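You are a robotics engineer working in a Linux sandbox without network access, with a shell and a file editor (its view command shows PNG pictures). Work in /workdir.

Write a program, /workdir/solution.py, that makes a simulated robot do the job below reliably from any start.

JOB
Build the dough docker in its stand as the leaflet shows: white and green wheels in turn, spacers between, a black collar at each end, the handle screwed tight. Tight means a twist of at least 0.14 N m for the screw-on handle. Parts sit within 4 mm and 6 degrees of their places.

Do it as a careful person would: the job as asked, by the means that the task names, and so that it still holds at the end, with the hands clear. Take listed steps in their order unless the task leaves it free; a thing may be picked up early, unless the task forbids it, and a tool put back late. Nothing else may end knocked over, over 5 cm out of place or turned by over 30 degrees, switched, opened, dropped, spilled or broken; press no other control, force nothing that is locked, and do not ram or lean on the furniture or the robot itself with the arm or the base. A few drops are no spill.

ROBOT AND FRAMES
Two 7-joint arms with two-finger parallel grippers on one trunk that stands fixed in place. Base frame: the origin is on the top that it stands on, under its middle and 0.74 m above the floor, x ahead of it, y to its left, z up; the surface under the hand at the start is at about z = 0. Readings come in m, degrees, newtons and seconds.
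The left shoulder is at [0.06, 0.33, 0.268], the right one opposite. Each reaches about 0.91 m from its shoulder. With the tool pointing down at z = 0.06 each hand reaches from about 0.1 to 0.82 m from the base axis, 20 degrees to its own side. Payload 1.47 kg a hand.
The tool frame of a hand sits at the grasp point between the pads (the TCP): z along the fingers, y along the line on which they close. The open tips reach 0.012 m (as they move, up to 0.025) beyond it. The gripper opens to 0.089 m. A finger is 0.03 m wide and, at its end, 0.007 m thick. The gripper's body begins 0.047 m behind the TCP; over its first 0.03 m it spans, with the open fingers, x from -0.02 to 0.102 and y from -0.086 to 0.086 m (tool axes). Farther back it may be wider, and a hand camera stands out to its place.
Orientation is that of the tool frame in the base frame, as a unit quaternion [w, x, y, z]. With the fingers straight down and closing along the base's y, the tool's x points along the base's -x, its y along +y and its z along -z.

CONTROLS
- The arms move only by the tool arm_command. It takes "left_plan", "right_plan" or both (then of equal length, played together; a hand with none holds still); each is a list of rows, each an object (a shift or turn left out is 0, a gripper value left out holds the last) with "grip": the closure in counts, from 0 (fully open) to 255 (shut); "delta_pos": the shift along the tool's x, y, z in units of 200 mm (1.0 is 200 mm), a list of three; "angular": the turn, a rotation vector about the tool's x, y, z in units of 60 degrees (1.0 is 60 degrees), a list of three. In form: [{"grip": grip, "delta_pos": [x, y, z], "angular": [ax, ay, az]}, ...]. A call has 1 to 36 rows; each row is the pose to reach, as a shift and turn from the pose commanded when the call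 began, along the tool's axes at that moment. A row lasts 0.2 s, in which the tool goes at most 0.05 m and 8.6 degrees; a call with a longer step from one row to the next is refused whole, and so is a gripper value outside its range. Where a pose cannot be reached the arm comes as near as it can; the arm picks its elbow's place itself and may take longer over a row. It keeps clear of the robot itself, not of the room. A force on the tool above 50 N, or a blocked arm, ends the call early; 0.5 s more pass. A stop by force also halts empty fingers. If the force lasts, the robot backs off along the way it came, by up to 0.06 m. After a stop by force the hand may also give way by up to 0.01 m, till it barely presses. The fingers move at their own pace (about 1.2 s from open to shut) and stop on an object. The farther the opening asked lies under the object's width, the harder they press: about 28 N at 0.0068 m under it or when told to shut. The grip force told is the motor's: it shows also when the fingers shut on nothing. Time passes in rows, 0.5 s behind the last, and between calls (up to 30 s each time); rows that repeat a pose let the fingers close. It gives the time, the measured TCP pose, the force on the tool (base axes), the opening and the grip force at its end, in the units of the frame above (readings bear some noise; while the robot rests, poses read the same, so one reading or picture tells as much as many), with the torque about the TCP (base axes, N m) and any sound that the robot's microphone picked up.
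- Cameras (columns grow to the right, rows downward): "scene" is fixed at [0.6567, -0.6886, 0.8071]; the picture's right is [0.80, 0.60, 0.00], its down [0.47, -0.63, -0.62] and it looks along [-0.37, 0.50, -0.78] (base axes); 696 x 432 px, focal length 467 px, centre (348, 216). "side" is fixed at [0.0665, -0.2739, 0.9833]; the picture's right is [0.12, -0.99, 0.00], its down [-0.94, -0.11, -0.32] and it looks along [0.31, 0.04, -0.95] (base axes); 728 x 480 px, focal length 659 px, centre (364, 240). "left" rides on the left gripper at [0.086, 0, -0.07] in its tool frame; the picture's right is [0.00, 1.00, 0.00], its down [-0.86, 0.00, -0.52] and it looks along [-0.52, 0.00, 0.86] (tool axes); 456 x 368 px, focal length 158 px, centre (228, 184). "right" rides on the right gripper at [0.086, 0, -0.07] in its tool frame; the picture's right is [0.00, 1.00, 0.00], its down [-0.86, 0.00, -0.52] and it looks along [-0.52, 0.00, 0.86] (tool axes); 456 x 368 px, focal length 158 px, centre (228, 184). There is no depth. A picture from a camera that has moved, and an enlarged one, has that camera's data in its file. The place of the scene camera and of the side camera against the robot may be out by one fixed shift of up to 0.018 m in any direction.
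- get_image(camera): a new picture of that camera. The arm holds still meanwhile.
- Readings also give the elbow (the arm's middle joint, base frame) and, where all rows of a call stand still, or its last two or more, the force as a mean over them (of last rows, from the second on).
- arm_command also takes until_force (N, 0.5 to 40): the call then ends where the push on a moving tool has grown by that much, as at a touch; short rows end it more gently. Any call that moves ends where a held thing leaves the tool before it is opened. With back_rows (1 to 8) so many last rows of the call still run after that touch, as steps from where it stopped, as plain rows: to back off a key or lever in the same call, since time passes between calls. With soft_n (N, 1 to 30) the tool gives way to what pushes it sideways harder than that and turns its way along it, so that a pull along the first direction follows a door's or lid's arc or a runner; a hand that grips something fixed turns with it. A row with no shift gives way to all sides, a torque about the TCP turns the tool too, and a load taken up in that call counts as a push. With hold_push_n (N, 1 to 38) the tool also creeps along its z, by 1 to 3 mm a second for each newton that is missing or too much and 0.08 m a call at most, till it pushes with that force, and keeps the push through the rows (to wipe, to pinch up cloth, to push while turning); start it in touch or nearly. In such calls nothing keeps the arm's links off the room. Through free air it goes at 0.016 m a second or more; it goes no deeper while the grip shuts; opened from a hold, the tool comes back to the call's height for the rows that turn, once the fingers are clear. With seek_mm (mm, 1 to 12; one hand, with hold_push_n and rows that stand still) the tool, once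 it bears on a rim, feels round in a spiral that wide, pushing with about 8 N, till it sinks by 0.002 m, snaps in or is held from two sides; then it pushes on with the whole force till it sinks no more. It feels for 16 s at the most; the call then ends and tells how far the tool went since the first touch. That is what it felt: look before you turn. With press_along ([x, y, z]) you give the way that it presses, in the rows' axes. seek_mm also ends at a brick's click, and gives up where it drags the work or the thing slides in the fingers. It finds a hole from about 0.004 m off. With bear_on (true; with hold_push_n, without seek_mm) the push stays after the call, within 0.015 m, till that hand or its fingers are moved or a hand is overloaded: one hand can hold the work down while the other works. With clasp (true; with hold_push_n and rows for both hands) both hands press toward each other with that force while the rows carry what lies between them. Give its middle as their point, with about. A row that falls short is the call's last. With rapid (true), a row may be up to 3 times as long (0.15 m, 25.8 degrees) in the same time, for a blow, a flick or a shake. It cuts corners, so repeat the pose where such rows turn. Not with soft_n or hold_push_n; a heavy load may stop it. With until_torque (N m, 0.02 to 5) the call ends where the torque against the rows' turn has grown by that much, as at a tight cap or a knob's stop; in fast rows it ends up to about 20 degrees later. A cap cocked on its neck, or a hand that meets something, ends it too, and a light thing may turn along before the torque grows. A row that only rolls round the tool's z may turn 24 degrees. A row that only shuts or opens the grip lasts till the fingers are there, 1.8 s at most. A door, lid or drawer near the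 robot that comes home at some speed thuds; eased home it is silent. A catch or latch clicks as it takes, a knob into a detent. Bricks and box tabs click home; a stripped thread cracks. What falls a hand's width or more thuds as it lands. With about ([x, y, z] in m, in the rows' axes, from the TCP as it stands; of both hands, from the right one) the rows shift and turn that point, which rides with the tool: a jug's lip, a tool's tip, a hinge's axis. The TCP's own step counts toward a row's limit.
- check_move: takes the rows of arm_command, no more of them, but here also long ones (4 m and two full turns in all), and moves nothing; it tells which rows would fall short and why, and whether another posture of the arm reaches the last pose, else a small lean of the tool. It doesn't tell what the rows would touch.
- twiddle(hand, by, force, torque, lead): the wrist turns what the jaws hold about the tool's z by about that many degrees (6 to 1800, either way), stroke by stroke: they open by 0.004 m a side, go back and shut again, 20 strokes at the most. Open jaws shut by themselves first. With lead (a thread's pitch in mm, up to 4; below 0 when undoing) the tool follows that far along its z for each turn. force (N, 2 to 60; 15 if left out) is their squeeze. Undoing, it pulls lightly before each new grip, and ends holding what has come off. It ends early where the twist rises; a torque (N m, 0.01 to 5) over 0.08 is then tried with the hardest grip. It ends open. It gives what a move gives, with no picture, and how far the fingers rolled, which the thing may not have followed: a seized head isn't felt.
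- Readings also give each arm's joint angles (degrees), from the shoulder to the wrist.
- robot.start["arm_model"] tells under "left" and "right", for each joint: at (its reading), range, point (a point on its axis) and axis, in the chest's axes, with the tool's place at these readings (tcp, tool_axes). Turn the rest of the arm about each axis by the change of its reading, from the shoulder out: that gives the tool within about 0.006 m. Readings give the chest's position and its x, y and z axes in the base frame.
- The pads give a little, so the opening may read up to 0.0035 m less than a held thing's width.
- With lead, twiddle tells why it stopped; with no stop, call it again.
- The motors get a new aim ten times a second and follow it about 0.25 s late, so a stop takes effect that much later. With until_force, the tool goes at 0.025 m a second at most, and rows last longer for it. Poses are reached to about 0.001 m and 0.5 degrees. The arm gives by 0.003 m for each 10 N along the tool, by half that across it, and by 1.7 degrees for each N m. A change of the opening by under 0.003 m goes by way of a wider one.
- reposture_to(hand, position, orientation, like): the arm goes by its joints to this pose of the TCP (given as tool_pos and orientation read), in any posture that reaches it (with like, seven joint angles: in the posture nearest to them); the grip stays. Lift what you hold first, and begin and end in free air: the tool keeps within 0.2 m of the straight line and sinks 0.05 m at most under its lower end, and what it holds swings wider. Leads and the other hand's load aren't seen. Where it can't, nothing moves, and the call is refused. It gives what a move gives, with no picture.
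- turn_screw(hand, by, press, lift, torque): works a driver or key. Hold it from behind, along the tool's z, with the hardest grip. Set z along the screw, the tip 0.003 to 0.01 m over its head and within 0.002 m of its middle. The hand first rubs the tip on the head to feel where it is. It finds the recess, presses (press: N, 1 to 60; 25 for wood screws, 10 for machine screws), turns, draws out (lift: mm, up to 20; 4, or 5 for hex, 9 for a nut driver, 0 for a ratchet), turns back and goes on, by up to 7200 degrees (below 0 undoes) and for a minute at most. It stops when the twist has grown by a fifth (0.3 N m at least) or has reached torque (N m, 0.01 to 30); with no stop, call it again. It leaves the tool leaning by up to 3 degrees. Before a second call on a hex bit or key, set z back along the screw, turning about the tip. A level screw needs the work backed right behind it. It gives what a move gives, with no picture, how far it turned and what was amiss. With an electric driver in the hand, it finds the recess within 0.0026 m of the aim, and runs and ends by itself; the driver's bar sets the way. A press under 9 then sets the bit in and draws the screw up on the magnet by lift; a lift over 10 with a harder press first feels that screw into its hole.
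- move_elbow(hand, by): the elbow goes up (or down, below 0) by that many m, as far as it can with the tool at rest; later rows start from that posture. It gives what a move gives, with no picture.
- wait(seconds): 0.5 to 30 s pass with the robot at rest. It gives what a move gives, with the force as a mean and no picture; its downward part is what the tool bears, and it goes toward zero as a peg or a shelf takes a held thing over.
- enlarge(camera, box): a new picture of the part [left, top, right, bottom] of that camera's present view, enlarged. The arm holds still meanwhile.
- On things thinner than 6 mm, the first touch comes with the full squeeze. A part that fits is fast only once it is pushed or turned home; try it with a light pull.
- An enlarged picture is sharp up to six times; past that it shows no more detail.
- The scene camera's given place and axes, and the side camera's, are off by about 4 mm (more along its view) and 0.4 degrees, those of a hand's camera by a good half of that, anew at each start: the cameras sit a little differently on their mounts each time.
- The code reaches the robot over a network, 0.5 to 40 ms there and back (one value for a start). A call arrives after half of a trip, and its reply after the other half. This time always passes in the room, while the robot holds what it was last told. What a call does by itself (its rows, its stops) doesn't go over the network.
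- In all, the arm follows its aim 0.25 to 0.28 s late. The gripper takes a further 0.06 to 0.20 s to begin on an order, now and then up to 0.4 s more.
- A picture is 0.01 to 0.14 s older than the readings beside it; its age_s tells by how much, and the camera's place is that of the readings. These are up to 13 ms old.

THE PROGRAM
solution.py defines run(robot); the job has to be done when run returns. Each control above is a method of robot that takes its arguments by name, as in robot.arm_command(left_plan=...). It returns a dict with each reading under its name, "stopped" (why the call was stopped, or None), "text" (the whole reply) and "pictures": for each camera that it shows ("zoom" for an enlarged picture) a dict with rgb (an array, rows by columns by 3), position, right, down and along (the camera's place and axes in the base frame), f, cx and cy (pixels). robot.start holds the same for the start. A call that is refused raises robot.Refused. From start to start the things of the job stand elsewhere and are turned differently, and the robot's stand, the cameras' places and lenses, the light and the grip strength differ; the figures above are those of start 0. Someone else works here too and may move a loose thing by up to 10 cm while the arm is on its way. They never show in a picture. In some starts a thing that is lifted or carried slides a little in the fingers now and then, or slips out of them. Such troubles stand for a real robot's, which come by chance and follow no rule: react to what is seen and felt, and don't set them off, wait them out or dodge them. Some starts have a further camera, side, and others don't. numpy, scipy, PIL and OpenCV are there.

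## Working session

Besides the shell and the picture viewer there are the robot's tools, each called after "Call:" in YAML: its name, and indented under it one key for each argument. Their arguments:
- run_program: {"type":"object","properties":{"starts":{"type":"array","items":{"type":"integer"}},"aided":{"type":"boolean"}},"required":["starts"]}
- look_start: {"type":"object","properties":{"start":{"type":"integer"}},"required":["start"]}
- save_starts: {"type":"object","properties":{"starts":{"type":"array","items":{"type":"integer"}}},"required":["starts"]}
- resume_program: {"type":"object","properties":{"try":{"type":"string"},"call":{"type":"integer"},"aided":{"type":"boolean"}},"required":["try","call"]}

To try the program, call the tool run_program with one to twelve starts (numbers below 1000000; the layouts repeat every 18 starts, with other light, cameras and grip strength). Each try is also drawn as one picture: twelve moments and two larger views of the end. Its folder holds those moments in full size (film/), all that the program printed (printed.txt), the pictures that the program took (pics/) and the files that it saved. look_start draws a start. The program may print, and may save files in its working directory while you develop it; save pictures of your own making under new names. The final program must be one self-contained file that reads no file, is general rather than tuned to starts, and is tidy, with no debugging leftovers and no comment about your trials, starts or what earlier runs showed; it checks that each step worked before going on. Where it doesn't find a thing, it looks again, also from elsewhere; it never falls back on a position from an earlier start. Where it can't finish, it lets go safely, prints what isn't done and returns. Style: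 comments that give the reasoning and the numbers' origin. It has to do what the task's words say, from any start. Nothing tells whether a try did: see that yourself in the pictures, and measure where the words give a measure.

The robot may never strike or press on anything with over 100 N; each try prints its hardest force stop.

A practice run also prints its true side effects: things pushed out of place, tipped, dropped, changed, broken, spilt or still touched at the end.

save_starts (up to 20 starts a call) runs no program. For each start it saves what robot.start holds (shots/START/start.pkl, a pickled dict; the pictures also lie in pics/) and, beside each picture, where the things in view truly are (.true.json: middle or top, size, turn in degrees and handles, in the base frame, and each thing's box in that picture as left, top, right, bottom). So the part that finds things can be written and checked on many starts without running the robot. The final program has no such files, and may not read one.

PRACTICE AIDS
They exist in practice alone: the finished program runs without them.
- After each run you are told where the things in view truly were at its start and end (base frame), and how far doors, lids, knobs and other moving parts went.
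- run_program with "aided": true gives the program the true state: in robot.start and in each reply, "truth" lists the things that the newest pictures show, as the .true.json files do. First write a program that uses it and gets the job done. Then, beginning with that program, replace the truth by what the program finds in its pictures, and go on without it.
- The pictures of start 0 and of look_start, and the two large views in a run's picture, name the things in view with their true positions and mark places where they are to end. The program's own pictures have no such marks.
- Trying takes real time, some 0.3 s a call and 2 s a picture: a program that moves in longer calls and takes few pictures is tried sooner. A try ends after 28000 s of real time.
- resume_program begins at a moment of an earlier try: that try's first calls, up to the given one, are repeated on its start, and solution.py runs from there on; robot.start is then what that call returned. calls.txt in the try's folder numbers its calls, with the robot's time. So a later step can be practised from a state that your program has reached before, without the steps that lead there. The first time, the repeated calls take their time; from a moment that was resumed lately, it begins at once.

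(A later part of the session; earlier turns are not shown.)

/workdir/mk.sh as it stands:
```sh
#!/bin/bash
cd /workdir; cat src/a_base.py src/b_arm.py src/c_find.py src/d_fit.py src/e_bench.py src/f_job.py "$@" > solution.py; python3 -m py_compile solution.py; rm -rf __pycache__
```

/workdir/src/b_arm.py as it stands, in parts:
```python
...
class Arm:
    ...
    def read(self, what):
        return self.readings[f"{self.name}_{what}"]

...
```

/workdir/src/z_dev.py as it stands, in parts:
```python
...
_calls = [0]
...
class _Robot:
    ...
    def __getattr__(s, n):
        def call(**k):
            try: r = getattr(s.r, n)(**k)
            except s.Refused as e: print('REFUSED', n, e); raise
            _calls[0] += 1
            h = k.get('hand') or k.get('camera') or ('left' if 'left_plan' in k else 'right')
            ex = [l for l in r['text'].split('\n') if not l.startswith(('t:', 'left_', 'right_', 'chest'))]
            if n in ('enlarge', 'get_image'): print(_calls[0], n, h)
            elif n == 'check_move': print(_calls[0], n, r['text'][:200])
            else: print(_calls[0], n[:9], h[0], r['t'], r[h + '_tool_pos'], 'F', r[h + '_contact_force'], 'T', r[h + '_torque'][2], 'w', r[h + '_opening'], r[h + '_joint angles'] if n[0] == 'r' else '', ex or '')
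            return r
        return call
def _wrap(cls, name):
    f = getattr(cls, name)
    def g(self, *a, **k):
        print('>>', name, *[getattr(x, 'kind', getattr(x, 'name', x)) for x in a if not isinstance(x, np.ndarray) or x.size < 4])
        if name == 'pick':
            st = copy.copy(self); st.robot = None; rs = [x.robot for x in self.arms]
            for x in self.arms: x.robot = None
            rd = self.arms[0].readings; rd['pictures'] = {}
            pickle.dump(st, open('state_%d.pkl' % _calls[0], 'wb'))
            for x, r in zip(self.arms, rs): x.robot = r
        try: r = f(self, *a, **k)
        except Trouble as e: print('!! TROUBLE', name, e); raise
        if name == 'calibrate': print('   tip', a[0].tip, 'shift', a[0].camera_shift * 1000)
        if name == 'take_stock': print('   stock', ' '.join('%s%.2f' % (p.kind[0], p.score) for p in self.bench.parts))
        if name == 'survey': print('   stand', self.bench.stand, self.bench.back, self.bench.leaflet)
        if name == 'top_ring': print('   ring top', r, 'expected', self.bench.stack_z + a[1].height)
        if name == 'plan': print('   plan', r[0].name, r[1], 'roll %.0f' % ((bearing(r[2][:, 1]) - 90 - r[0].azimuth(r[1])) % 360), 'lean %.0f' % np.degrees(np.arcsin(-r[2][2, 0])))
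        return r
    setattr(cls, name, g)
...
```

Call:
run_program:
  starts: [0]

```text
start 0: the program crashed; ended at 26 s after 20 calls; force stops 0; side effects: none; picture: runs/013_start0/film.png
truly, at the start (base frame, m): end collar middle [0.545, -0.443, 0.025], turned -28.0 degrees; fine pin wheel middle [0.283, -0.027, 0.025], turned -52.0 degrees; spacer middle [0.494, -0.416, 0.025], turned -14.0 degrees; coarse pin wheel middle [0.488, -0.232, 0.025], turned -7.0 degrees; spacer middle [0.442, -0.389, 0.025], turned 0.0 degrees; fine pin wheel middle [0.328, -0.102, 0.025], turned -24.0 degrees; spacer middle [0.391, -0.362, 0.025], turned 14.0 degrees; coarse pin wheel middle [0.524, -0.349, 0.025], turned 21.0 degrees; spacer middle [0.144, -0.105, 0.025], turned -3.0 degrees; fine pin wheel middle [0.208, -0.071, 0.025], turned 4.0 degrees; spacer middle [0.173, -0.155, 0.025], turned 11.0 degrees; coarse pin wheel middle [0.447, -0.309, 0.025], turned 49.0 degrees; spacer middle [0.203, -0.205, 0.025], turned 25.0 degrees; fine pin wheel middle [0.253, -0.146, 0.025], turned 32.0 degrees; end collar middle [0.114, -0.055, 0.025], turned 39.0 degrees; screw-on handle middle [0.565, -0.272, 0.058], turned -28.0 degrees
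truly, at the end (base frame, m): end collar middle [0.545, -0.443, 0.025], turned -28.0 degrees; fine pin wheel middle [0.283, -0.027, 0.025], turned -52.0 degrees; spacer middle [0.494, -0.416, 0.025], turned -14.0 degrees; coarse pin wheel middle [0.488, -0.232, 0.025], turned -7.0 degrees; spacer middle [0.442, -0.389, 0.025], turned 0.0 degrees; fine pin wheel middle [0.328, -0.102, 0.025], turned -24.0 degrees; spacer middle [0.391, -0.362, 0.025], turned 14.0 degrees; coarse pin wheel middle [0.524, -0.349, 0.025], turned 21.0 degrees; spacer middle [0.144, -0.105, 0.025], turned -3.0 degrees; fine pin wheel middle [0.208, -0.071, 0.025], turned 4.0 degrees; spacer middle [0.173, -0.155, 0.025], turned 11.0 degrees; coarse pin wheel middle [0.447, -0.309, 0.025], turned 49.0 degrees; spacer middle [0.203, -0.205, 0.025], turned 25.0 degrees; fine pin wheel middle [0.253, -0.146, 0.025], turned 32.0 degrees; end collar middle [0.114, -0.055, 0.025], turned 39.0 degrees; screw-on handle middle [0.565, -0.272, 0.058], turned -28.0 degrees
 [ 0.3386 -0.228   0.239 ] d [-1.9 -3.   0. ] spin 0.0 tilt 0.0 score 0.45 0.1s
10 arm_comma r 14.0 [0.3216, -0.1971, 0.3199] F [-0.3, 0.1, 0.0] T 0.02 w 0.0891  ["right joints allow a turn about the tool's z of: [170.0, -350.0]"]
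11 reposture r 17.9 [0.3368, -0.2056, 0.3205] F [0.9, 0.8, 0.4] T -0.02 w 0.0891 [24.9, -34.3, -0.5, 132.5, -0.2, 81.9, -75.9] 
12 arm_comma r 18.8 [0.3373, -0.2055, 0.2755] F [-0.4, -0.9, -0.2] T -0.03 w 0.0891  ["right joints allow a turn about the tool's z of: [290.0, -180.0]"]
13 enlarge right
   fit [ 0.3416 -0.2251  0.239 ] d [ 1.1 -0.1  0. ] spin 0.0 tilt 0.0 score 0.54 0.1s
14 arm_comma r 19.9 [0.3482, -0.2582, 0.2754] F [0.0, 0.2, -0.2] T -0.01 w 0.0891  ["right joints allow a turn about the tool's z of: [340.0, -170.0]"]
15 enlarge right
   fit [ 0.3413 -0.2233  0.239 ] d [0.8 1.7 0. ] spin 0.0 tilt 0.0 score 0.43 0.1s
16 arm_comma r 21.0 [0.3467, -0.2591, 0.3211] F [-1.5, 0.0, -0.8] T -0.01 w 0.0891  ["right joints allow a turn about the tool's z of: [350.0, -180.0]"]
   tip [ 0.3394 -0.2253  0.239 ] shift [-3.4903 -2.1803  3.7351]
17 reposture r 23.5 [0.51, -0.3355, 0.3195] F [-0.8, 0.1, -0.8] T 0.02 w 0.0891 [2.0, -5.7, -2.7, 108.2, 0.0, 77.6, -0.7] 
>> take_stock right [ 0.51  -0.335] 0.17
18 enlarge right
   stock h0.90 h0.52 c0.94 s1.00 s0.98 s0.98 s0.56 g1.00 g1.00 g1.00
19 reposture r 26.1 [0.2345, -0.095, 0.3199] F [-0.2, 0.2, -0.3] T 0.0 w 0.0891 [52.3, -36.6, 0.9, 134.1, 0.4, 82.7, -7.0] 
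>> take_stock right [ 0.235 -0.095] 0.17
20 enlarge right
   stock c0.99 s1.00 s0.99 s0.98 w1.00 w0.99 w0.99 w0.97 h0.90 h0.52 c0.94 s1.00 s0.98 s0.98 s0.56 g1.00 g1.00 g1.00
   stand [ 0.3394 -0.2253] [0.7314 0.682 ] 0.2160000000000001
>> pick collar
Traceback (most recent call last):
  File "solution.py", line 978, in run
    _run(_Robot(robot))
    ~~~~^^^^^^^^^^^^^^^
  File "solution.py", line 929, in run
    Job(robot).build()
    ~~~~~~~~~~~~~~~~^^
  File "solution.py", line 923, in build
    self.thread(*self.pick(kind))
                 ~~~~~~~~~^^^^^^
  File "solution.py", line 963, in g
    pickle.dump(st, open('state_%d.pkl' % _calls[0], 'wb'))
    ~~~~~~~~~~~^^^^^^^^^^^^^^^^^^^^^^^^^^^^^^^^^^^^^^^^^^^^
_pickle.PicklingError: Can't pickle <class '<run_path>.Job'>: import of module '<run_path>' failed
```

```bash
cd /workdir && python3 - <<'EOF'
s=open('src/z_dev.py').read()
i=s.index("            st = copy.copy(self)"); j=s.index("        try: r = f(self")
s=s[:i]+"            pickle.dump(_dump(self), open('state_%d.pkl' % _calls[0], 'wb'))\n"+s[j:]
s=s.replace("def _wrap(",'''def _dump(job):
    d = {k: v for k, v in vars(job).items() if k not in ('robot', 'arms', 'bench', 'working', 'held')}
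    return dict(job=d, working=job.working.name, arms=[{k: v for k, v in vars(a).items() if k not in ('robot', 'readings', 'reply')} for a in job.arms],
                bench={k: v for k, v in vars(job.bench).items() if k not in ('arms', 'parts')}, parts=[vars(p) for p in job.bench.parts])
def _load(robot, st):
    def new(cls, d, **k):
        o = cls.__new__(cls); o.__dict__.update(d, **k); return o
    rd = dict(robot.start)
    arms = [new(Arm, a, robot=robot, readings=rd, reply={}) for a in st['arms']]
    bench = new(Bench, st['bench'], arms=arms, parts=[new(Part, p) for p in st['parts']])
    return new(Job, st['job'], robot=robot, arms=arms, bench=bench, held=None, working=[a for a in arms if a.name == st['working']][0])
def _wrap(''')
s=s.replace("'right_', 'chest')","'right_', 'chest', 'left joints allow', 'right joints allow')")
open('src/z_dev.py','w').write(s)
EOF
./mk.sh src/z_dev.py; head -12 runs/013_start0/printed.txt | cut -c1-250
```

```text
>> survey
>> park left
1 reposture l 3.2 [0.1718, 0.164, 0.5196] F [-0.2, -0.1, -0.5] T 0.03 w 0.0886 [53.6, -37.6, 1.0, 98.4, 0.7, 119.3, -1.3] 
2 arm_comma r 4.0 [0.3157, -0.463, 0.3199] F [0.1, -0.8, 0.1] T 0.0 w 0.0891  ["right joints allow a turn about the tool's z of: [110.0, -360.0]"]
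3 reposture r 7.9 [0.4051, -0.1776, 0.4204] F [0.7, -0.9, -0.4] T -0.01 w 0.0891 [23.0, -16.8, 0.7, 102.4, 0.0, 94.4, -25.3] 
4 enlarge right
>> calibrate right
5 reposture r 10.9 [0.3502, -0.2422, 0.3196] F [0.4, 0.1, 0.6] T -0.02 w 0.0891 [15.2, -34.4, 1.1, 132.7, 0.8, 81.8, 75.4] 
6 arm_comma r 11.8 [0.3524, -0.2421, 0.2783] F [-0.4, 0.2, 0.1] T 0.0 w 0.0891  ["right joints allow a turn about the tool's z of: [180.0, -330.0]"]
7 enlarge right
   fit [ 0.3372 -0.2265  0.239 ] d [-3.3 -1.5  0. ] spin 0.0 tilt 0.0 score 0.45 0.1s
8 arm_comma r 12.9 [0.3212, -0.196, 0.2754] F [-0.4, 0.0, -0.6] T -0.01 w 0.0891  ["right joints allow a turn about the tool's z of: [130.0, -350.0]"]
```

Call:
run_program:
  starts: [0]

```text
start 0: the program crashed; ended at 106 s after 86 calls; force stops 0; side effects: none; picture: runs/014_start0/film.png
truly, at the start (base frame, m): end collar middle [0.545, -0.443, 0.025], turned -28.0 degrees; fine pin wheel middle [0.283, -0.027, 0.025], turned -52.0 degrees; spacer middle [0.494, -0.416, 0.025], turned -14.0 degrees; coarse pin wheel middle [0.488, -0.232, 0.025], turned -7.0 degrees; spacer middle [0.442, -0.389, 0.025], turned 0.0 degrees; fine pin wheel middle [0.328, -0.102, 0.025], turned -24.0 degrees; spacer middle [0.391, -0.362, 0.025], turned 14.0 degrees; coarse pin wheel middle [0.524, -0.349, 0.025], turned 21.0 degrees; spacer middle [0.144, -0.105, 0.025], turned -3.0 degrees; fine pin wheel middle [0.208, -0.071, 0.025], turned 4.0 degrees; spacer middle [0.173, -0.155, 0.025], turned 11.0 degrees; coarse pin wheel middle [0.447, -0.309, 0.025], turned 49.0 degrees; spacer middle [0.203, -0.205, 0.025], turned 25.0 degrees; fine pin wheel middle [0.253, -0.146, 0.025], turned 32.0 degrees; end collar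 middle [0.114, -0.055, 0.025], turned 39.0 degrees; screw-on handle middle [0.565, -0.272, 0.058], turned -28.0 degrees
truly, at the end (base frame, m): end collar middle [0.545, -0.443, 0.025], turned -28.0 degrees; fine pin wheel middle [0.283, -0.027, 0.025], turned -52.0 degrees; spacer middle [0.494, -0.416, 0.025], turned -14.0 degrees; coarse pin wheel middle [0.488, -0.232, 0.025], turned -7.0 degrees; spacer middle [0.442, -0.389, 0.025], turned 0.0 degrees; fine pin wheel middle [0.328, -0.102, 0.025], turned -24.0 degrees; spacer middle [0.391, -0.362, 0.025], turned 14.0 degrees; coarse pin wheel middle [0.524, -0.349, 0.025], turned 21.0 degrees; spacer middle [0.144, -0.105, 0.025], turned -3.0 degrees; fine pin wheel middle [0.208, -0.071, 0.025], turned 4.0 degrees; spacer middle [0.173, -0.155, 0.025], turned 11.0 degrees; coarse pin wheel middle [0.447, -0.309, 0.025], turned 49.0 degrees; spacer middle [0.203, -0.205, 0.025], turned 25.0 degrees; fine pin wheel middle [0.34, -0.227, 0.095], turned 66.0 degrees; end collar middle [0.34, -0.226, 0.085], turned -31.0 degrees; screw-on handle middle [0.565, -0.272, 0.058], turned -28.0 degrees
, -0.2056, 0.276] F [-0.1, 0.0, 0.2] T 0.02 w 0.0886  
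76 enlarge left
   fit [ 0.3398 -0.2254  0.239 ] d [0.4 0.1 0. ] spin 0.0 tilt 0.0 score 0.52 0.1s
77 arm_comma l 95.0 [0.3674, -0.2052, 0.3204] F [0.9, -0.1, 0.1] T -0.01 w 0.0886  
78 reposture l 99.0 [0.3585, -0.22, 0.32] F [-0.6, -0.5, -0.1] T -0.01 w 0.0886 [62.9, 34.6, -2.6, 53.8, 1.6, 91.6, 77.7] 
79 arm_comma l 100.0 [0.3569, -0.2186, 0.2766] F [-0.2, -0.4, -0.1] T -0.01 w 0.0886  
80 enlarge left
   fit [ 0.34   -0.2247  0.239 ] d [0.5 0.8 0. ] spin 0.0 tilt 0.0 score 0.61 0.1s
81 arm_comma l 101.1 [0.3087, -0.2349, 0.2754] F [-0.8, -0.5, -0.5] T 0.02 w 0.0886  
82 enlarge left
   fit [ 0.3386 -0.2254  0.239 ] d [-0.9  0.1  0. ] spin 0.0 tilt 0.0 score 0.68 0.1s
83 arm_comma l 102.2 [0.3082, -0.2359, 0.3206] F [-0.4, 0.1, -0.4] T -0.01 w 0.0886  
   tip [ 0.3391 -0.2254  0.239 ] shift [ 2.4464  0.2975 -3.8111]
84 reposture l 104.3 [0.2055, -0.2028, 0.3198] F [-0.8, -0.4, -1.0] T -0.02 w 0.0886 [72.3, 14.8, 2.8, 83.3, -0.7, 81.7, 15.3] 
85 arm_comma l 105.8 [0.2055, -0.203, 0.3201] F [-0.1, 0.1, 0.2] T -0.01 w 0.0395  
>> take_stock left [ 0.206 -0.203  0.029] 0.13
86 enlarge left
   stock h0.51 s1.00 s1.00 s1.00 w1.00 w0.97 w1.00 h0.90 h0.52 c0.94 s1.00 s0.99 s0.98 s0.57 g1.00 g1.00 g1.00
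   fit [ 0.2027 -0.2047  0.029 ] d [ 0.7 -0.7  0. ] spin 0.0 tilt 0.0 score 0.65 0.1s
>> plan spacer
!! TROUBLE plan the spacer lies where no hand gets at it
!! TROUBLE pick the spacer lies where no hand gets at it
Traceback (most recent call last):
  File "solution.py", line 985, in run
    _run(_Robot(robot))
    ~~~~^^^^^^^^^^^^^^^
  File "solution.py", line 929, in run
    Job(robot).build()
    ~~~~~~~~~~~~~~~~^^
  File "solution.py", line 923, in build
    self.thread(*self.pick(kind))
                 ~~~~~~~~~^^^^^^
  File "solution.py", line 972, in g
    try: r = f(self, *a, **k)
             ~^^^^^^^^^^^^^^^
  File "solution.py", line 821, in pick
    other, tcp, axes = self.plan(part)
                       ~~~~~~~~~^^^^^^
  File "solution.py", line 972, in g
    try: r = f(self, *a, **k)
             ~^^^^^^^^^^^^^^^
  File "solution.py", line 804, in plan
    raise Trouble(f"the {part.kind} lies where no hand gets at it")
<run_path>.Trouble: the spacer lies where no hand gets at it
```

```bash
cd /workdir; ls; cat mk.sh; wc -l src/*; cat src/a_base.py src/b_arm.py
```

```text
mk.sh
pics
runs
shots
solution.py
src
start0
tmp
#!/bin/bash
cd /workdir; cat src/a_base.py src/b_arm.py src/c_find.py src/d_fit.py src/e_bench.py src/f_job.py "$@" > solution.py; python3 -m py_compile solution.py; rm -rf __pycache__
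   97 src/a_base.py
  161 src/b_arm.py
  125 src/c_find.py
  136 src/d_fit.py
  109 src/e_bench.py
  301 src/f_job.py
   24 src/x_collect.py
   56 src/z_dev.py
 1009 total
import cv2
import numpy as np
from scipy.optimize import least_squares
from scipy.spatial.transform import Rotation

UP = np.array([0.0, 0.0, 1.0])


def unit(v):
    return np.asarray(v, float) / np.linalg.norm(v)


def heading(deg):
    return np.array([np.cos(np.radians(deg)), np.sin(np.radians(deg))])


def bearing(v):
    return float(np.degrees(np.arctan2(v[1], v[0])))


def wrap(deg, period=360.0):
    return (deg + period / 2) % period - period / 2


def at(xy, z):
    return np.array([xy[0], xy[1], z], float)


def tool_axes(yaw, lean=0.0):
    """Fingers down, turned by yaw about the vertical; lean tips the wrist toward the camera's side."""
    return (Rotation.from_euler("z", yaw, degrees=True)
            * Rotation.from_euler("y", 180 - lean, degrees=True)).as_matrix()


def project(pic, points):
    """Pixels (array indices) of points in the base frame."""
    q = np.asarray(points, float) - pic["position"]
    depth = np.maximum(q @ pic["along"], 1e-3)
    return np.stack([pic["cx"] - 0.5 + pic["f"] * (q @ pic["right"]) / depth,
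                     pic["cy"] - 0.5 + pic["f"] * (q @ pic["down"]) / depth], -1)


def sight(pic, uv):
    """Unit direction from the camera through a pixel."""
    return unit(pic["along"] + pic["right"] * (uv[0] + 0.5 - pic["cx"]) / pic["f"]
                + pic["down"] * (uv[1] + 0.5 - pic["cy"]) / pic["f"])


def sample(pic, points):
    """Colours at a 2-D array of points, and which of them lie inside the picture."""
    uv = project(pic, points).astype(np.float32)
    rows, cols = pic["rgb"].shape[:2]
    seen = (uv[..., 0] >= 0) & (uv[..., 0] <= cols - 1) & (uv[..., 1] >= 0) & (uv[..., 1] <= rows - 1)
    rgb = cv2.remap(pic["rgb"].astype(np.float32), uv[..., 0], uv[..., 1], cv2.INTER_LINEAR,
                    borderMode=cv2.BORDER_REPLICATE)
    return rgb, seen


def plan_grid(middle, half, z, step):
    """Points of a level square; the first index runs along x, the second along y."""
    n = int(round(half / step))
    ticks = np.arange(-n, n + 1) * step
    x, y = np.meshgrid(middle[0] + ticks, middle[1] + ticks, indexing="ij")
    return np.stack([x, y, np.full_like(x, z)], -1)


def ring_mean(image, inner, outer, step):
    """Mean of a plan image over a ring round each of its points."""
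    n = int(np.ceil(outer / step))
    r = np.hypot(*np.mgrid[-n:n + 1, -n:n + 1]) * step
    kernel = ((r >= inner) & (r <= outer)).astype(np.float32)
    return cv2.filter2D(image.astype(np.float32), -1, kernel / kernel.sum(), borderType=cv2.BORDER_CONSTANT)


def chroma(rgb):
    """log(R/G), log(G/B) and log brightness: the first two don't depend on the exposure."""
    log = np.log(rgb + 4.0)
    return log[..., 0] - log[..., 1], log[..., 1] - log[..., 2], np.log(rgb.mean(-1) + 4.0)


def find_boards(pictures):
    """Middles of the two wooden boards, by the votes of all the pictures."""
    step = 0.005
    grid = plan_grid((0.4, 0.0), 0.8, 0.012, step)
    votes = np.zeros(grid.shape[:2], np.float32)
    for pic in pictures:
        rgb, seen = sample(pic, grid)
        red, yellow, _ = chroma(rgb)
        votes += seen & (yellow > 0.27) & (red < 0.45)
    cover = ring_mean(np.minimum(votes, 2), 0, 0.11, step)
    boards = []
    for _ in range(2):
        i = np.unravel_index(cover.argmax(), cover.shape)
        if cover[i] > 0.2:
            boards.append(grid[i][:2])
        cover[np.linalg.norm(grid - grid[i], axis=-1) < 0.23] = 0
    return boards


# ---------------------------------------------------------------- one arm and its camera

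class Trouble(Exception):
    """A step did not work; the text says which."""


def rotation(quaternion):
    w, x, y, z = quaternion
    return Rotation.from_quat([x, y, z, w]).as_matrix()


def finger_length(opening):
    """How far the tips reach past the TCP: 0.012 m when open, up to 0.025 as the links swing in."""
    return float(np.interp(opening, [0.02, 0.04, 0.055, 0.075, 0.089], [0.0245, 0.0232, 0.021, 0.0165, 0.012]))


class Arm:
    """Moves count from the measured pose, so each one also takes out what the last one was off by."""

    def __init__(self, robot, name, readings):
        self.robot, self.name, self.readings = robot, name, readings
        model = readings["arm_model"][name]
        chest = np.array(readings["chest position"])
        self.zero, self.limits = np.array(model["at"]), np.array(model["range"])
        self.points = chest + np.vstack([model["point"], model["tcp"]])
        self.directions = np.vstack([model["axis"], self.axes.T])
        self.shoulder = self.points[0, :2]
        self.home = self.azimuth(self.pos)
        pic = readings["pictures"][name]
        self.lens = {"f": pic["f"], "cx": pic["cx"], "cy": pic["cy"], "size": pic["rgb"].shape[1::-1]}
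        self.camera_shift = np.zeros(3)       # the camera's true place less its told one, in tool axes
        self.tip = None                       # the axle's tip as this arm measures it
        self.cast = np.zeros(2)
        self.reply = {}

    def read(self, what):
        return self.readings[f"{self.name}_{what}"]

    def note(self, reply):
        self.readings.update(reply)
        self.reply = reply

    @property
    def pos(self):
        return np.array(self.read("tool_pos"))

    @property
    def axes(self):
        return rotation(self.read("orientation"))

    @property
    def yaw(self):
        return bearing(self.axes[:, 1]) - 90

    def azimuth(self, point):
        return bearing(point[:2] - self.shoulder)

    def radius(self, point):
        return float(np.linalg.norm(point[:2] - self.shoulder))

    def links(self, angles):
        """For many postures: the seven joints' points and the TCP; their axes and the tool's three."""
        points = np.tile(self.points, (len(angles), 1, 1))
        directions = np.tile(self.directions, (len(angles), 1, 1))
        for j in range(7):
            turn = Rotation.from_rotvec(directions[:, j] * np.radians(angles[:, j:j + 1] - self.zero[j]))
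            turn = turn.as_matrix().transpose(0, 2, 1)
            points[:, j + 1:] = points[:, j:j + 1] + (points[:, j + 1:] - points[:, j:j + 1]) @ turn
            directions[:, j + 1:] = directions[:, j + 1:] @ turn
        return points, directions

    def postures(self, tcps, axes):
        """Joint angles, the joints' points and whether each pose is reached, with the third joint at 0.

        That keeps the elbow upright over the shoulder; left alone it drifts out toward pole and walls.
        """
        tcps, axes = np.array(tcps), np.array(axes)
        sign = np.sign(self.directions[0, 2])
        azimuth = np.array([self.azimuth(p) for p in tcps])
        roll = (np.degrees(np.arctan2(axes[:, 1, 1], axes[:, 0, 1])) - 90 - azimuth) % 360
        angles = np.tile([0.0, -10, 0, 125, 0, 60, 0], (len(tcps), 1))
        angles[:, 0], angles[:, 6] = sign * azimuth, sign * (180 - roll)
        for _ in range(14):                                        # damped Newton steps
            points, directions = self.links(angles)
            twist = Rotation.from_matrix(axes @ directions[:, 7:]).as_rotvec()
            error = np.hstack([tcps - points[:, 7], 0.2 * twist])
            rates = np.dstack([np.cross(directions[:, :7], points[:, 7:] - points[:, :7]), 0.2 * directions[:, :7]])
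            rates[:, 2] = 0
            step = rates @ np.linalg.solve(rates.transpose(0, 2, 1) @ rates + 1e-4 * np.eye(6), error[..., None])
            angles += np.clip(np.degrees(step[..., 0]), -25, 25)
        within = ((angles > self.limits[:, 0] + 3) & (angles < self.limits[:, 1] - 3)).all(1)
        bent = angles[:, 3] > 38                                   # the arm is straight at 23 degrees
        within &= np.abs(angles[:, 6]) < 160
        return angles, points, within & bent & (np.linalg.norm(error, axis=1) < 0.001)

    def fly(self, point, axes):
        """Go through free air to a pose, into the upright posture."""
        angles, _, reached = self.postures([point], [axes])
        x, y, z, w = Rotation.from_matrix(axes).as_quat()
        if not reached[0]:
            raise Trouble("a pose is out of reach")
        try:
            self.note(self.robot.reposture_to(hand=self.name, position=list(map(float, point)),
                                              orientation=[w, x, y, z], like=angles[0].tolist()))
        except self.robot.Refused as refusal:
            raise Trouble(f"the arm finds no way ({refusal})")
        if self.reply["stopped"] or np.linalg.norm(self.pos - point) > 0.015:
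            raise Trouble(f"a move ended early ({self.reply['stopped']})")

    def rows(self, point, axes, pace, turn_pace):
        shift = self.axes.T @ (point - self.pos)
        turn = Rotation.from_matrix(self.axes.T @ axes).as_rotvec(degrees=True)
        count = int(np.ceil(max(np.linalg.norm(shift) / pace, np.linalg.norm(turn) / turn_pace, 1)))
        return [{"delta_pos": (shift * t / 0.2).tolist(), "angular": (turn * t / 60).tolist()}
                for t in np.arange(1, count + 1) / count]

    def command(self, rows, **options):
        self.note(self.robot.arm_command(**{f"{self.name}_plan": rows}, **options))
        return not self.reply["stopped"] and "out of reach" not in self.reply["text"]

    def line(self, point, axes=None, pace=0.04, **options):
        """A straight move, in rows within the limits of 0.05 m and 8.6 degrees. False if it ends early."""
        return self.command(self.rows(point, self.axes if axes is None else axes, pace, 8.0), **options)

    def can_reach(self, point, axes):
        rows = self.rows(point, axes, 0.08, 30.0)
        return "fall short" not in self.robot.check_move(**{f"{self.name}_plan": rows})["text"]

    def settle(self, point, axes, within=0.0005):
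        """Moves end up to 3 mm off, which the readings show: go again until the pose is met."""
        for _ in range(5):
            off = Rotation.from_matrix(self.axes.T @ axes).magnitude()
            if np.linalg.norm((point - self.pos) * (1, 1, 0.4)) < within and np.degrees(off) < 0.7:
                return
            if not self.line(point, axes):
                raise Trouble(f"a move ended early ({self.reply['stopped']})")

    def rise(self, z):
        if self.pos[2] < z - 0.005:
            self.line(at(self.pos, z))

    def open_to(self, width):
        self.command([{"grip": int(np.clip(round(255 * (1 - width / 0.0895)), 0, 255))}])

    def look(self, point, half):
        """An enlarged picture of what lies within half of a point, with the camera's true place."""
        axes = self.axes
        camera = {"position": self.pos + axes @ (0.086, 0, -0.07), "right": axes[:, 1],
                  "down": axes @ (-0.856, 0, -0.517), "along": axes @ (-0.517, 0, 0.856), **self.lens}
        uv = project(camera, [point + at(half * heading(a), 0) for a in range(0, 360, 30)])
        size = np.array(self.lens["size"])
        low = np.clip(np.floor(uv.min(0)), 0, size - 24)
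        high = np.clip(np.ceil(uv.max(0)), low + 24, size)
        pic = dict(self.robot.enlarge(camera=self.name, box=[int(v) for v in (*low, *high)])["pictures"]["zoom"])
        for key in ("position", "right", "down", "along"):
            pic[key] = np.array(pic[key], float)
        pic["position"] = pic["position"] + axes @ self.camera_shift
        pic["cast"] = self.cast
        return pic
```

```bash
cd /workdir; cat src/c_find.py src/d_fit.py
```

```text
# ---------------------------------------------------------------- finding things in plan views

# Sizes measured in enlarged pictures: outer radius, radius of the solid disc, thickness, pins.
RINGS = {"collar": (0.015, 0.015, 0.010, 0), "spacer": (0.011, 0.011, 0.009, 0),
         "white": (0.0275, 0.018, 0.010, 16), "green": (0.0275, 0.018, 0.010, 10)}
BORE, CHAMFER = 0.0055, 0.0008
BOARD_Z, PEG_Z = 0.012, 0.020            # a board's top; where a part rests on its peg
HANDLE_LENGTH, HANDLE_HALF, FERRULE = 0.075, 0.012, 0.0145
WOOD = (0.34, 0.43)                      # the boards' chroma above that of the table


def colour_cast(pic):
    """A camera's cast, from the boards' wood, as the chroma that the table has in it."""
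    red, yellow, _ = chroma(pic["rgb"].astype(float))
    wood = (yellow > 0.27) & (red > 0.1) & (red < 0.45)
    if wood.sum() < 200:
        return np.zeros(2)
    return np.array([np.median(red[wood]), np.median(yellow[wood])]) - WOOD


def ramp(x, low, high):
    return np.clip((x - low) / (high - low), 0, 1)


def daylight(pic):
    """The table's log brightness in a picture; each picture has an exposure of its own."""
    red, yellow, light = chroma(pic["rgb"][::4, ::4].astype(float))
    red, yellow = red - pic["cast"][0], yellow - pic["cast"][1]
    wood = np.hypot(red - WOOD[0], yellow - WOOD[1]) < 0.08
    table = (np.hypot(red, yellow) < 0.06) & (light > 4.2)
    levels = np.r_[light[wood] + 0.19, light[table]]
    return np.median(levels) if len(levels) > 30 else 5.0


def likeness(pic, rgb, kind):
    """From 0 to 1: how much colours look like a material. The bounds lie halfway to the look-alikes."""
    red, yellow, light = chroma(rgb)
    red, yellow = red - pic["cast"][0], yellow - pic["cast"][1]
    light = light - pic.setdefault("daylight", daylight(pic))
    if kind == "green":
        return ramp(yellow - red, 0.3, 0.55) * ramp(-red, -0.15, 0.05)
    if kind == "spacer":
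        return ramp(red, 0.42, 0.50)
    if kind == "handle":
        return ramp(red - 0.35 * yellow, 0.225, 0.275)
    if kind == "collar":
        return ramp(-light, 0.3, 0.5) * ramp(-np.abs(yellow), -0.3, -0.2)
    if kind == "white":
        return ramp(light, -0.1, 0.1) * ramp(-yellow, -0.3, -0.2) * ramp(red + yellow, 0.08, 0.16)
    return ramp(-np.hypot(red, yellow), -0.14, -0.08) * ramp(light, -0.6, -0.4)      # the table


def peaks(score, grid, least, apart, most=8):
    score, found = score.copy(), []
    while len(found) < most and score.max() > least:
        i = np.unravel_index(score.argmax(), score.shape)
        found.append((grid[i], float(score[i])))
        score[np.linalg.norm(grid - grid[i], axis=-1) < apart] = 0
    return found


def spot_rings(pic, kind, middle, half, z):
    """Rings of a kind that lie flat, as (middle of the top face if that is at z, score)."""
    outer, disc, _, pins = RINGS[kind]
    step = 0.001
    grid = plan_grid(middle, half + 0.045, z, step)
    rgb, seen = sample(pic, grid)
    like = likeness(pic, rgb, kind) * seen
    body = ring_mean(like, BORE + 0.0015, disc - 0.001, step)
    around = ring_mean(like + ~seen, outer + 0.003, outer + 0.009, step)
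    score = body - 1.3 * around
    if pins:
        score -= 0.5 * ring_mean(like, 0, BORE - 0.002, step) + ramp(-ring_mean(like, 0.02, 0.025, step), -0.2, 0)
    score[np.abs(grid - at(middle, z)).max(-1) > half] = 0
    return peaks(score, grid, 0.4, 1.6 * outer)


def spot_handles(pic, middle, half, foot_z):
    """Upright handles, as (middle of the top face, score): the wood's colour fills every level of one."""
    step, levels = 0.001, []
    for height in np.linspace(FERRULE, HANDLE_LENGTH, 5):
        grid = plan_grid(middle, half + 0.03, foot_z + height, step)
        rgb, seen = sample(pic, grid)
        like = likeness(pic, rgb, "handle") * seen
        levels.append(ring_mean(like, 0, HANDLE_HALF, step))
    around = ring_mean(like + ~seen, 0.019, 0.026, step)
    score = 0.5 * (np.min(levels, 0) + np.mean(levels, 0)) - around
    score[np.abs(grid - at(middle, grid[0, 0, 2])).max(-1) > half] = 0
    return peaks(score, grid, 0.4, 0.05)


def spot_stand(pic, middle, half):
    """The stand's dark plate, 0.087 m square with a bright bolt 0.05 m out toward each corner: (middle, yaw)."""
    step = 0.001
    grid = plan_grid(middle, half + 0.08, 0.006, step)
    rgb, seen = sample(pic, grid)
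    dark = likeness(pic, rgb, "collar") * seen
    score = ring_mean(dark, 0.02, 0.042, step) - 1.5 * ring_mean(dark + ~seen, 0.064, 0.075, step)
    light = chroma(rgb)[2]
    bolts = np.clip(ring_mean(light, 0, 0.0025, step) - ring_mean(light, 0.005, 0.008, step), 0, 0.4)
    best = (0.12, None)
    for point, _ in peaks(score, grid, 0.4, 0.06, 3):
        i, j = np.round((point - grid[0, 0])[:2] / step).astype(int)
        if min(i, j, len(grid) - 1 - i, len(grid) - 1 - j) < 64:
            continue
        for yaw in np.arange(0, 90, 1.0):
            corners = [np.round(50.3 * heading(yaw + 45 + 90 * k)).astype(int) for k in range(4)]
            windows = [bolts[i + a - 12:i + a + 13, j + b - 12:j + b + 13] for a, b in corners]
            three = np.sort(windows, 0)[1:].mean(0)          # the axle may hide one bolt
            if three.max() > best[0]:
                shift = np.array(np.unravel_index(three.argmax(), three.shape)) - 12
                best = (three.max(), (point[:2] + shift * step, yaw))
    return best[1]


def spot_leaflet(pic, stand, back):
    """How far behind the stand the leaflet's foot runs, where the table gives way to paper."""
    depths, along = np.arange(0.1, 0.34, 0.002), np.arange(-0.14, 0.14, 0.004)
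    xy = stand + depths[:, None, None] * back + along[None, :, None] * np.array([-back[1], back[0]])
    rgb, seen = sample(pic, np.dstack([xy, np.full(xy.shape[:2], 0.003)]))
    paper = (likeness(pic, rgb, "white") * seen).mean(1)
    rise = [paper[i:i + 12].mean() - paper[i - 8:i].mean() for i in range(8, len(depths) - 12)]
    return depths[8 + np.argmax(rise)] if max(rise) > 0.3 else None


# ---------------------------------------------------------------- exact places, by fitting outlines to edges
# An outline is an array of short strokes (from, to) in a thing's own frame: the origin is the
# middle of its top face and x points to the camera, which decides what edges are in view.

def arc(radius, z, first, last, count):
    ring = np.array([at(radius * heading(a), z) for a in np.linspace(first, last, count + 1)])
    return np.stack([ring[:-1], ring[1:]], 1)


def edge(a, b, count):
    line = np.linspace(a, b, count + 1)
    return np.stack([line[:-1], line[1:]], 1)


def turned(points, degrees):
    return points @ Rotation.from_euler("z", degrees, degrees=True).as_matrix().T


def ring_outline(kind, threaded=False):
    """The round edges of a ring; on the axle, the shaft hides those of the far side."""
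    _, disc, thick, pins = RINGS[kind]
    strokes = [arc(disc, -CHAMFER, 0, 360, 60), arc(BORE, -CHAMFER, 0, 360, 36),
               arc(disc - CHAMFER, 0, -60, 60, 12), arc(BORE + CHAMFER, 0, 120, 240, 8)]
    if not pins:
        strokes.append(arc(disc, CHAMFER - thick, -70, 70, 28))
    strokes = np.concatenate(strokes)
    hidden = (strokes[:, 0, 0] < 0) & (np.abs(strokes[:, 0, 1]) < BORE + 0.001)
    return strokes[~hidden] if threaded else strokes


def pin_outline(kind):
    """The top edges of a wheel's pins, one of them along x. A pin narrows from 6.3 to 2.4 mm."""
    outer, disc, _, pins = RINGS[kind]
    root, tip = np.array([disc + 0.002, 0.0027, -0.001]), np.array([outer - 0.0003, 0.0013, -0.001])
    mirror = np.array([1, -1, 1])
    pin = np.concatenate([edge(root, tip, 2), edge(root * mirror, tip * mirror, 2), edge(tip, tip * mirror, 1)])
    return np.concatenate([turned(pin, 360 * k / pins) for k in range(pins)])


def tip_outline():
    """The axle's end: a 6 mm face, a chamfer, 8 mm of thread's width and the 10 mm shaft."""
    strokes = [arc(0.0029, 0, 0, 360, 40)]
    for side in (-1, 1):
        strokes += [edge([0, side * 0.004, -0.002], [0, side * 0.004, -0.012], 8),
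                    edge([0, side * 0.005, -0.018], [0, side * 0.005, -0.04], 8)]
    return np.concatenate(strokes)


def handle_outline():
    """The edges of the handle that show when one of its flats faces along x."""
    half, flat = HANDLE_HALF, HANDLE_HALF - 0.0028                # its corners are cut by 2.8 mm
    low = FERRULE - HANDLE_LENGTH
    side = np.concatenate([edge([half, -flat, -CHAMFER], [half, flat, -CHAMFER], 6),
                           edge([half, flat, -CHAMFER], [flat, half, -CHAMFER], 1)])
    strokes = [turned(side, 90 * k) for k in range(4)] + [edge([half, -flat, low], [half, flat, low], 10)]
    for x, y in ((half, flat), (half, -flat), (flat, half), (flat, -half)):
        strokes.append(edge([x, y, -0.003], [x, y, low + 0.002], 10))
    return np.concatenate(strokes)


def ferrule_outline():
    return arc(0.011, 0.0004 - HANDLE_LENGTH, -50, 50, 14)


def edge_map(pic, blur):
    """Each pixel's edge as a vector at twice its normal's angle, of length near 1 on any clear edge."""
    if ("edges", blur) not in pic:
        log = np.log(pic["rgb"].astype(np.float32) + 10)
        layers = np.dstack([log.mean(-1), 2 * (log[..., 0] - log[..., 1]), log[..., 1] - log[..., 2]])
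        layers = cv2.GaussianBlur(layers, (0, 0), blur) * blur * 2.5          # a step's slope is now its height
        gy, gx = np.gradient(layers, axis=(0, 1))
        double = np.dstack([(gx * gx - gy * gy).sum(-1), (2 * gx * gy).sum(-1)])
        strength = np.sqrt(np.linalg.norm(double, axis=-1)) + 1e-6
        size = 2 * int(round(1.5 * blur)) + 1
        nearby = cv2.dilate(strength, np.ones((size, size), np.uint8))
        pic["edges", blur] = double / (strength * (nearby + 0.08))[..., None]
    return pic["edges", blur]


def agreement(pic, strokes, blur):
    """From 0 to 1, for each of many placed outlines: how well it lies on the picture's edges."""
    uv = project(pic, strokes).astype(np.float32)
    middle, way = uv.mean(2), uv[:, :, 1] - uv[:, :, 0]
    seen = cv2.remap(edge_map(pic, blur), middle[..., 0], middle[..., 1], cv2.INTER_LINEAR)
    x, y = way[..., 0], way[..., 1]
    return np.maximum((seen[..., 0] * (y * y - x * x) - seen[..., 1] * 2 * x * y) / (x * x + y * y + 1e-6), 0).mean(1)


def fit(pic, point, outline, spun=None, spin=0.0, reach=0.004, depth=0.0, turn=0.0, tilt=0.0, frame=np.eye(3)):
    """Fit an outline near a point; the strokes in spun also turn about its axis.

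    It may shift by reach in the frame's xy plane, by depth along the line of sight, turn about the
    frame's z and tilt about its y (degrees). Gives (point, spin, axis, agreement).
    """
    view = point - pic["position"]
    outline = turned(outline, bearing(-view @ frame))
    scale = np.linalg.norm(view) / pic["f"]                     # m per pixel
    coarse = float(np.clip(round(0.0007 / scale), 1, 4))

    def place(p):
        where = point + p[:, :2] @ frame[:, :2].T
        where += p[:, 2:3] * (where - pic["position"]) / np.linalg.norm(view)
        return where, frame @ Rotation.from_euler("y", p[:, 4:5], degrees=True).as_matrix()

    def score(p, blur):
        where, axes = place(p)
        strokes = outline.reshape(-1, 3) @ axes.transpose(0, 2, 1)
        if spun is not None:
            axes = axes @ Rotation.from_euler("z", spin + p[:, 3:4], degrees=True).as_matrix()
            strokes = np.concatenate([strokes, spun.reshape(-1, 3) @ axes.transpose(0, 2, 1)], 1)
        return agreement(pic, (strokes + where[:, None]).reshape(len(p), -1, 2, 3), blur)

    spans = np.array([reach, reach, depth, turn, tilt])
    steps = np.array([1.5 * coarse * scale] * 2 + [0.006, 4.0, 8.0]) * (spans > 0)

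    def lattice(counts):
        return np.stack(np.meshgrid(*[np.arange(-n, n + 1) for n in counts]), -1).reshape(-1, 5) * steps

    grid = lattice(np.round(spans / np.maximum(steps, 1e-9)).astype(int))
    values = np.concatenate([score(grid[i:i + 500], coarse) for i in range(0, len(grid), 500)])
    moves, found = lattice((spans > 0).astype(int)), []
    for _ in range(3):                                           # climb from the three best hills
        p = grid[values.argmax()]
        values[(np.abs(grid - p) <= 1.01 * steps)[:, :2].all(1)] = 0
        for size, blur in ((0.5, coarse), (0.25, (coarse + 1) / 2), (0.25, 1.0), (0.1, 1.0)):
            for _ in range(5):
                near = score(p + size * moves, blur)
                p = p + size * moves[near.argmax()]
                if near.argmax() == len(moves) // 2:
                    break
        found.append((near.max(), p))
    value, p = max(found, key=lambda f: f[0])
    where, axes = place(p[None])
    return where[0], spin + p[3], axes[0][:, 2], float(value)
```

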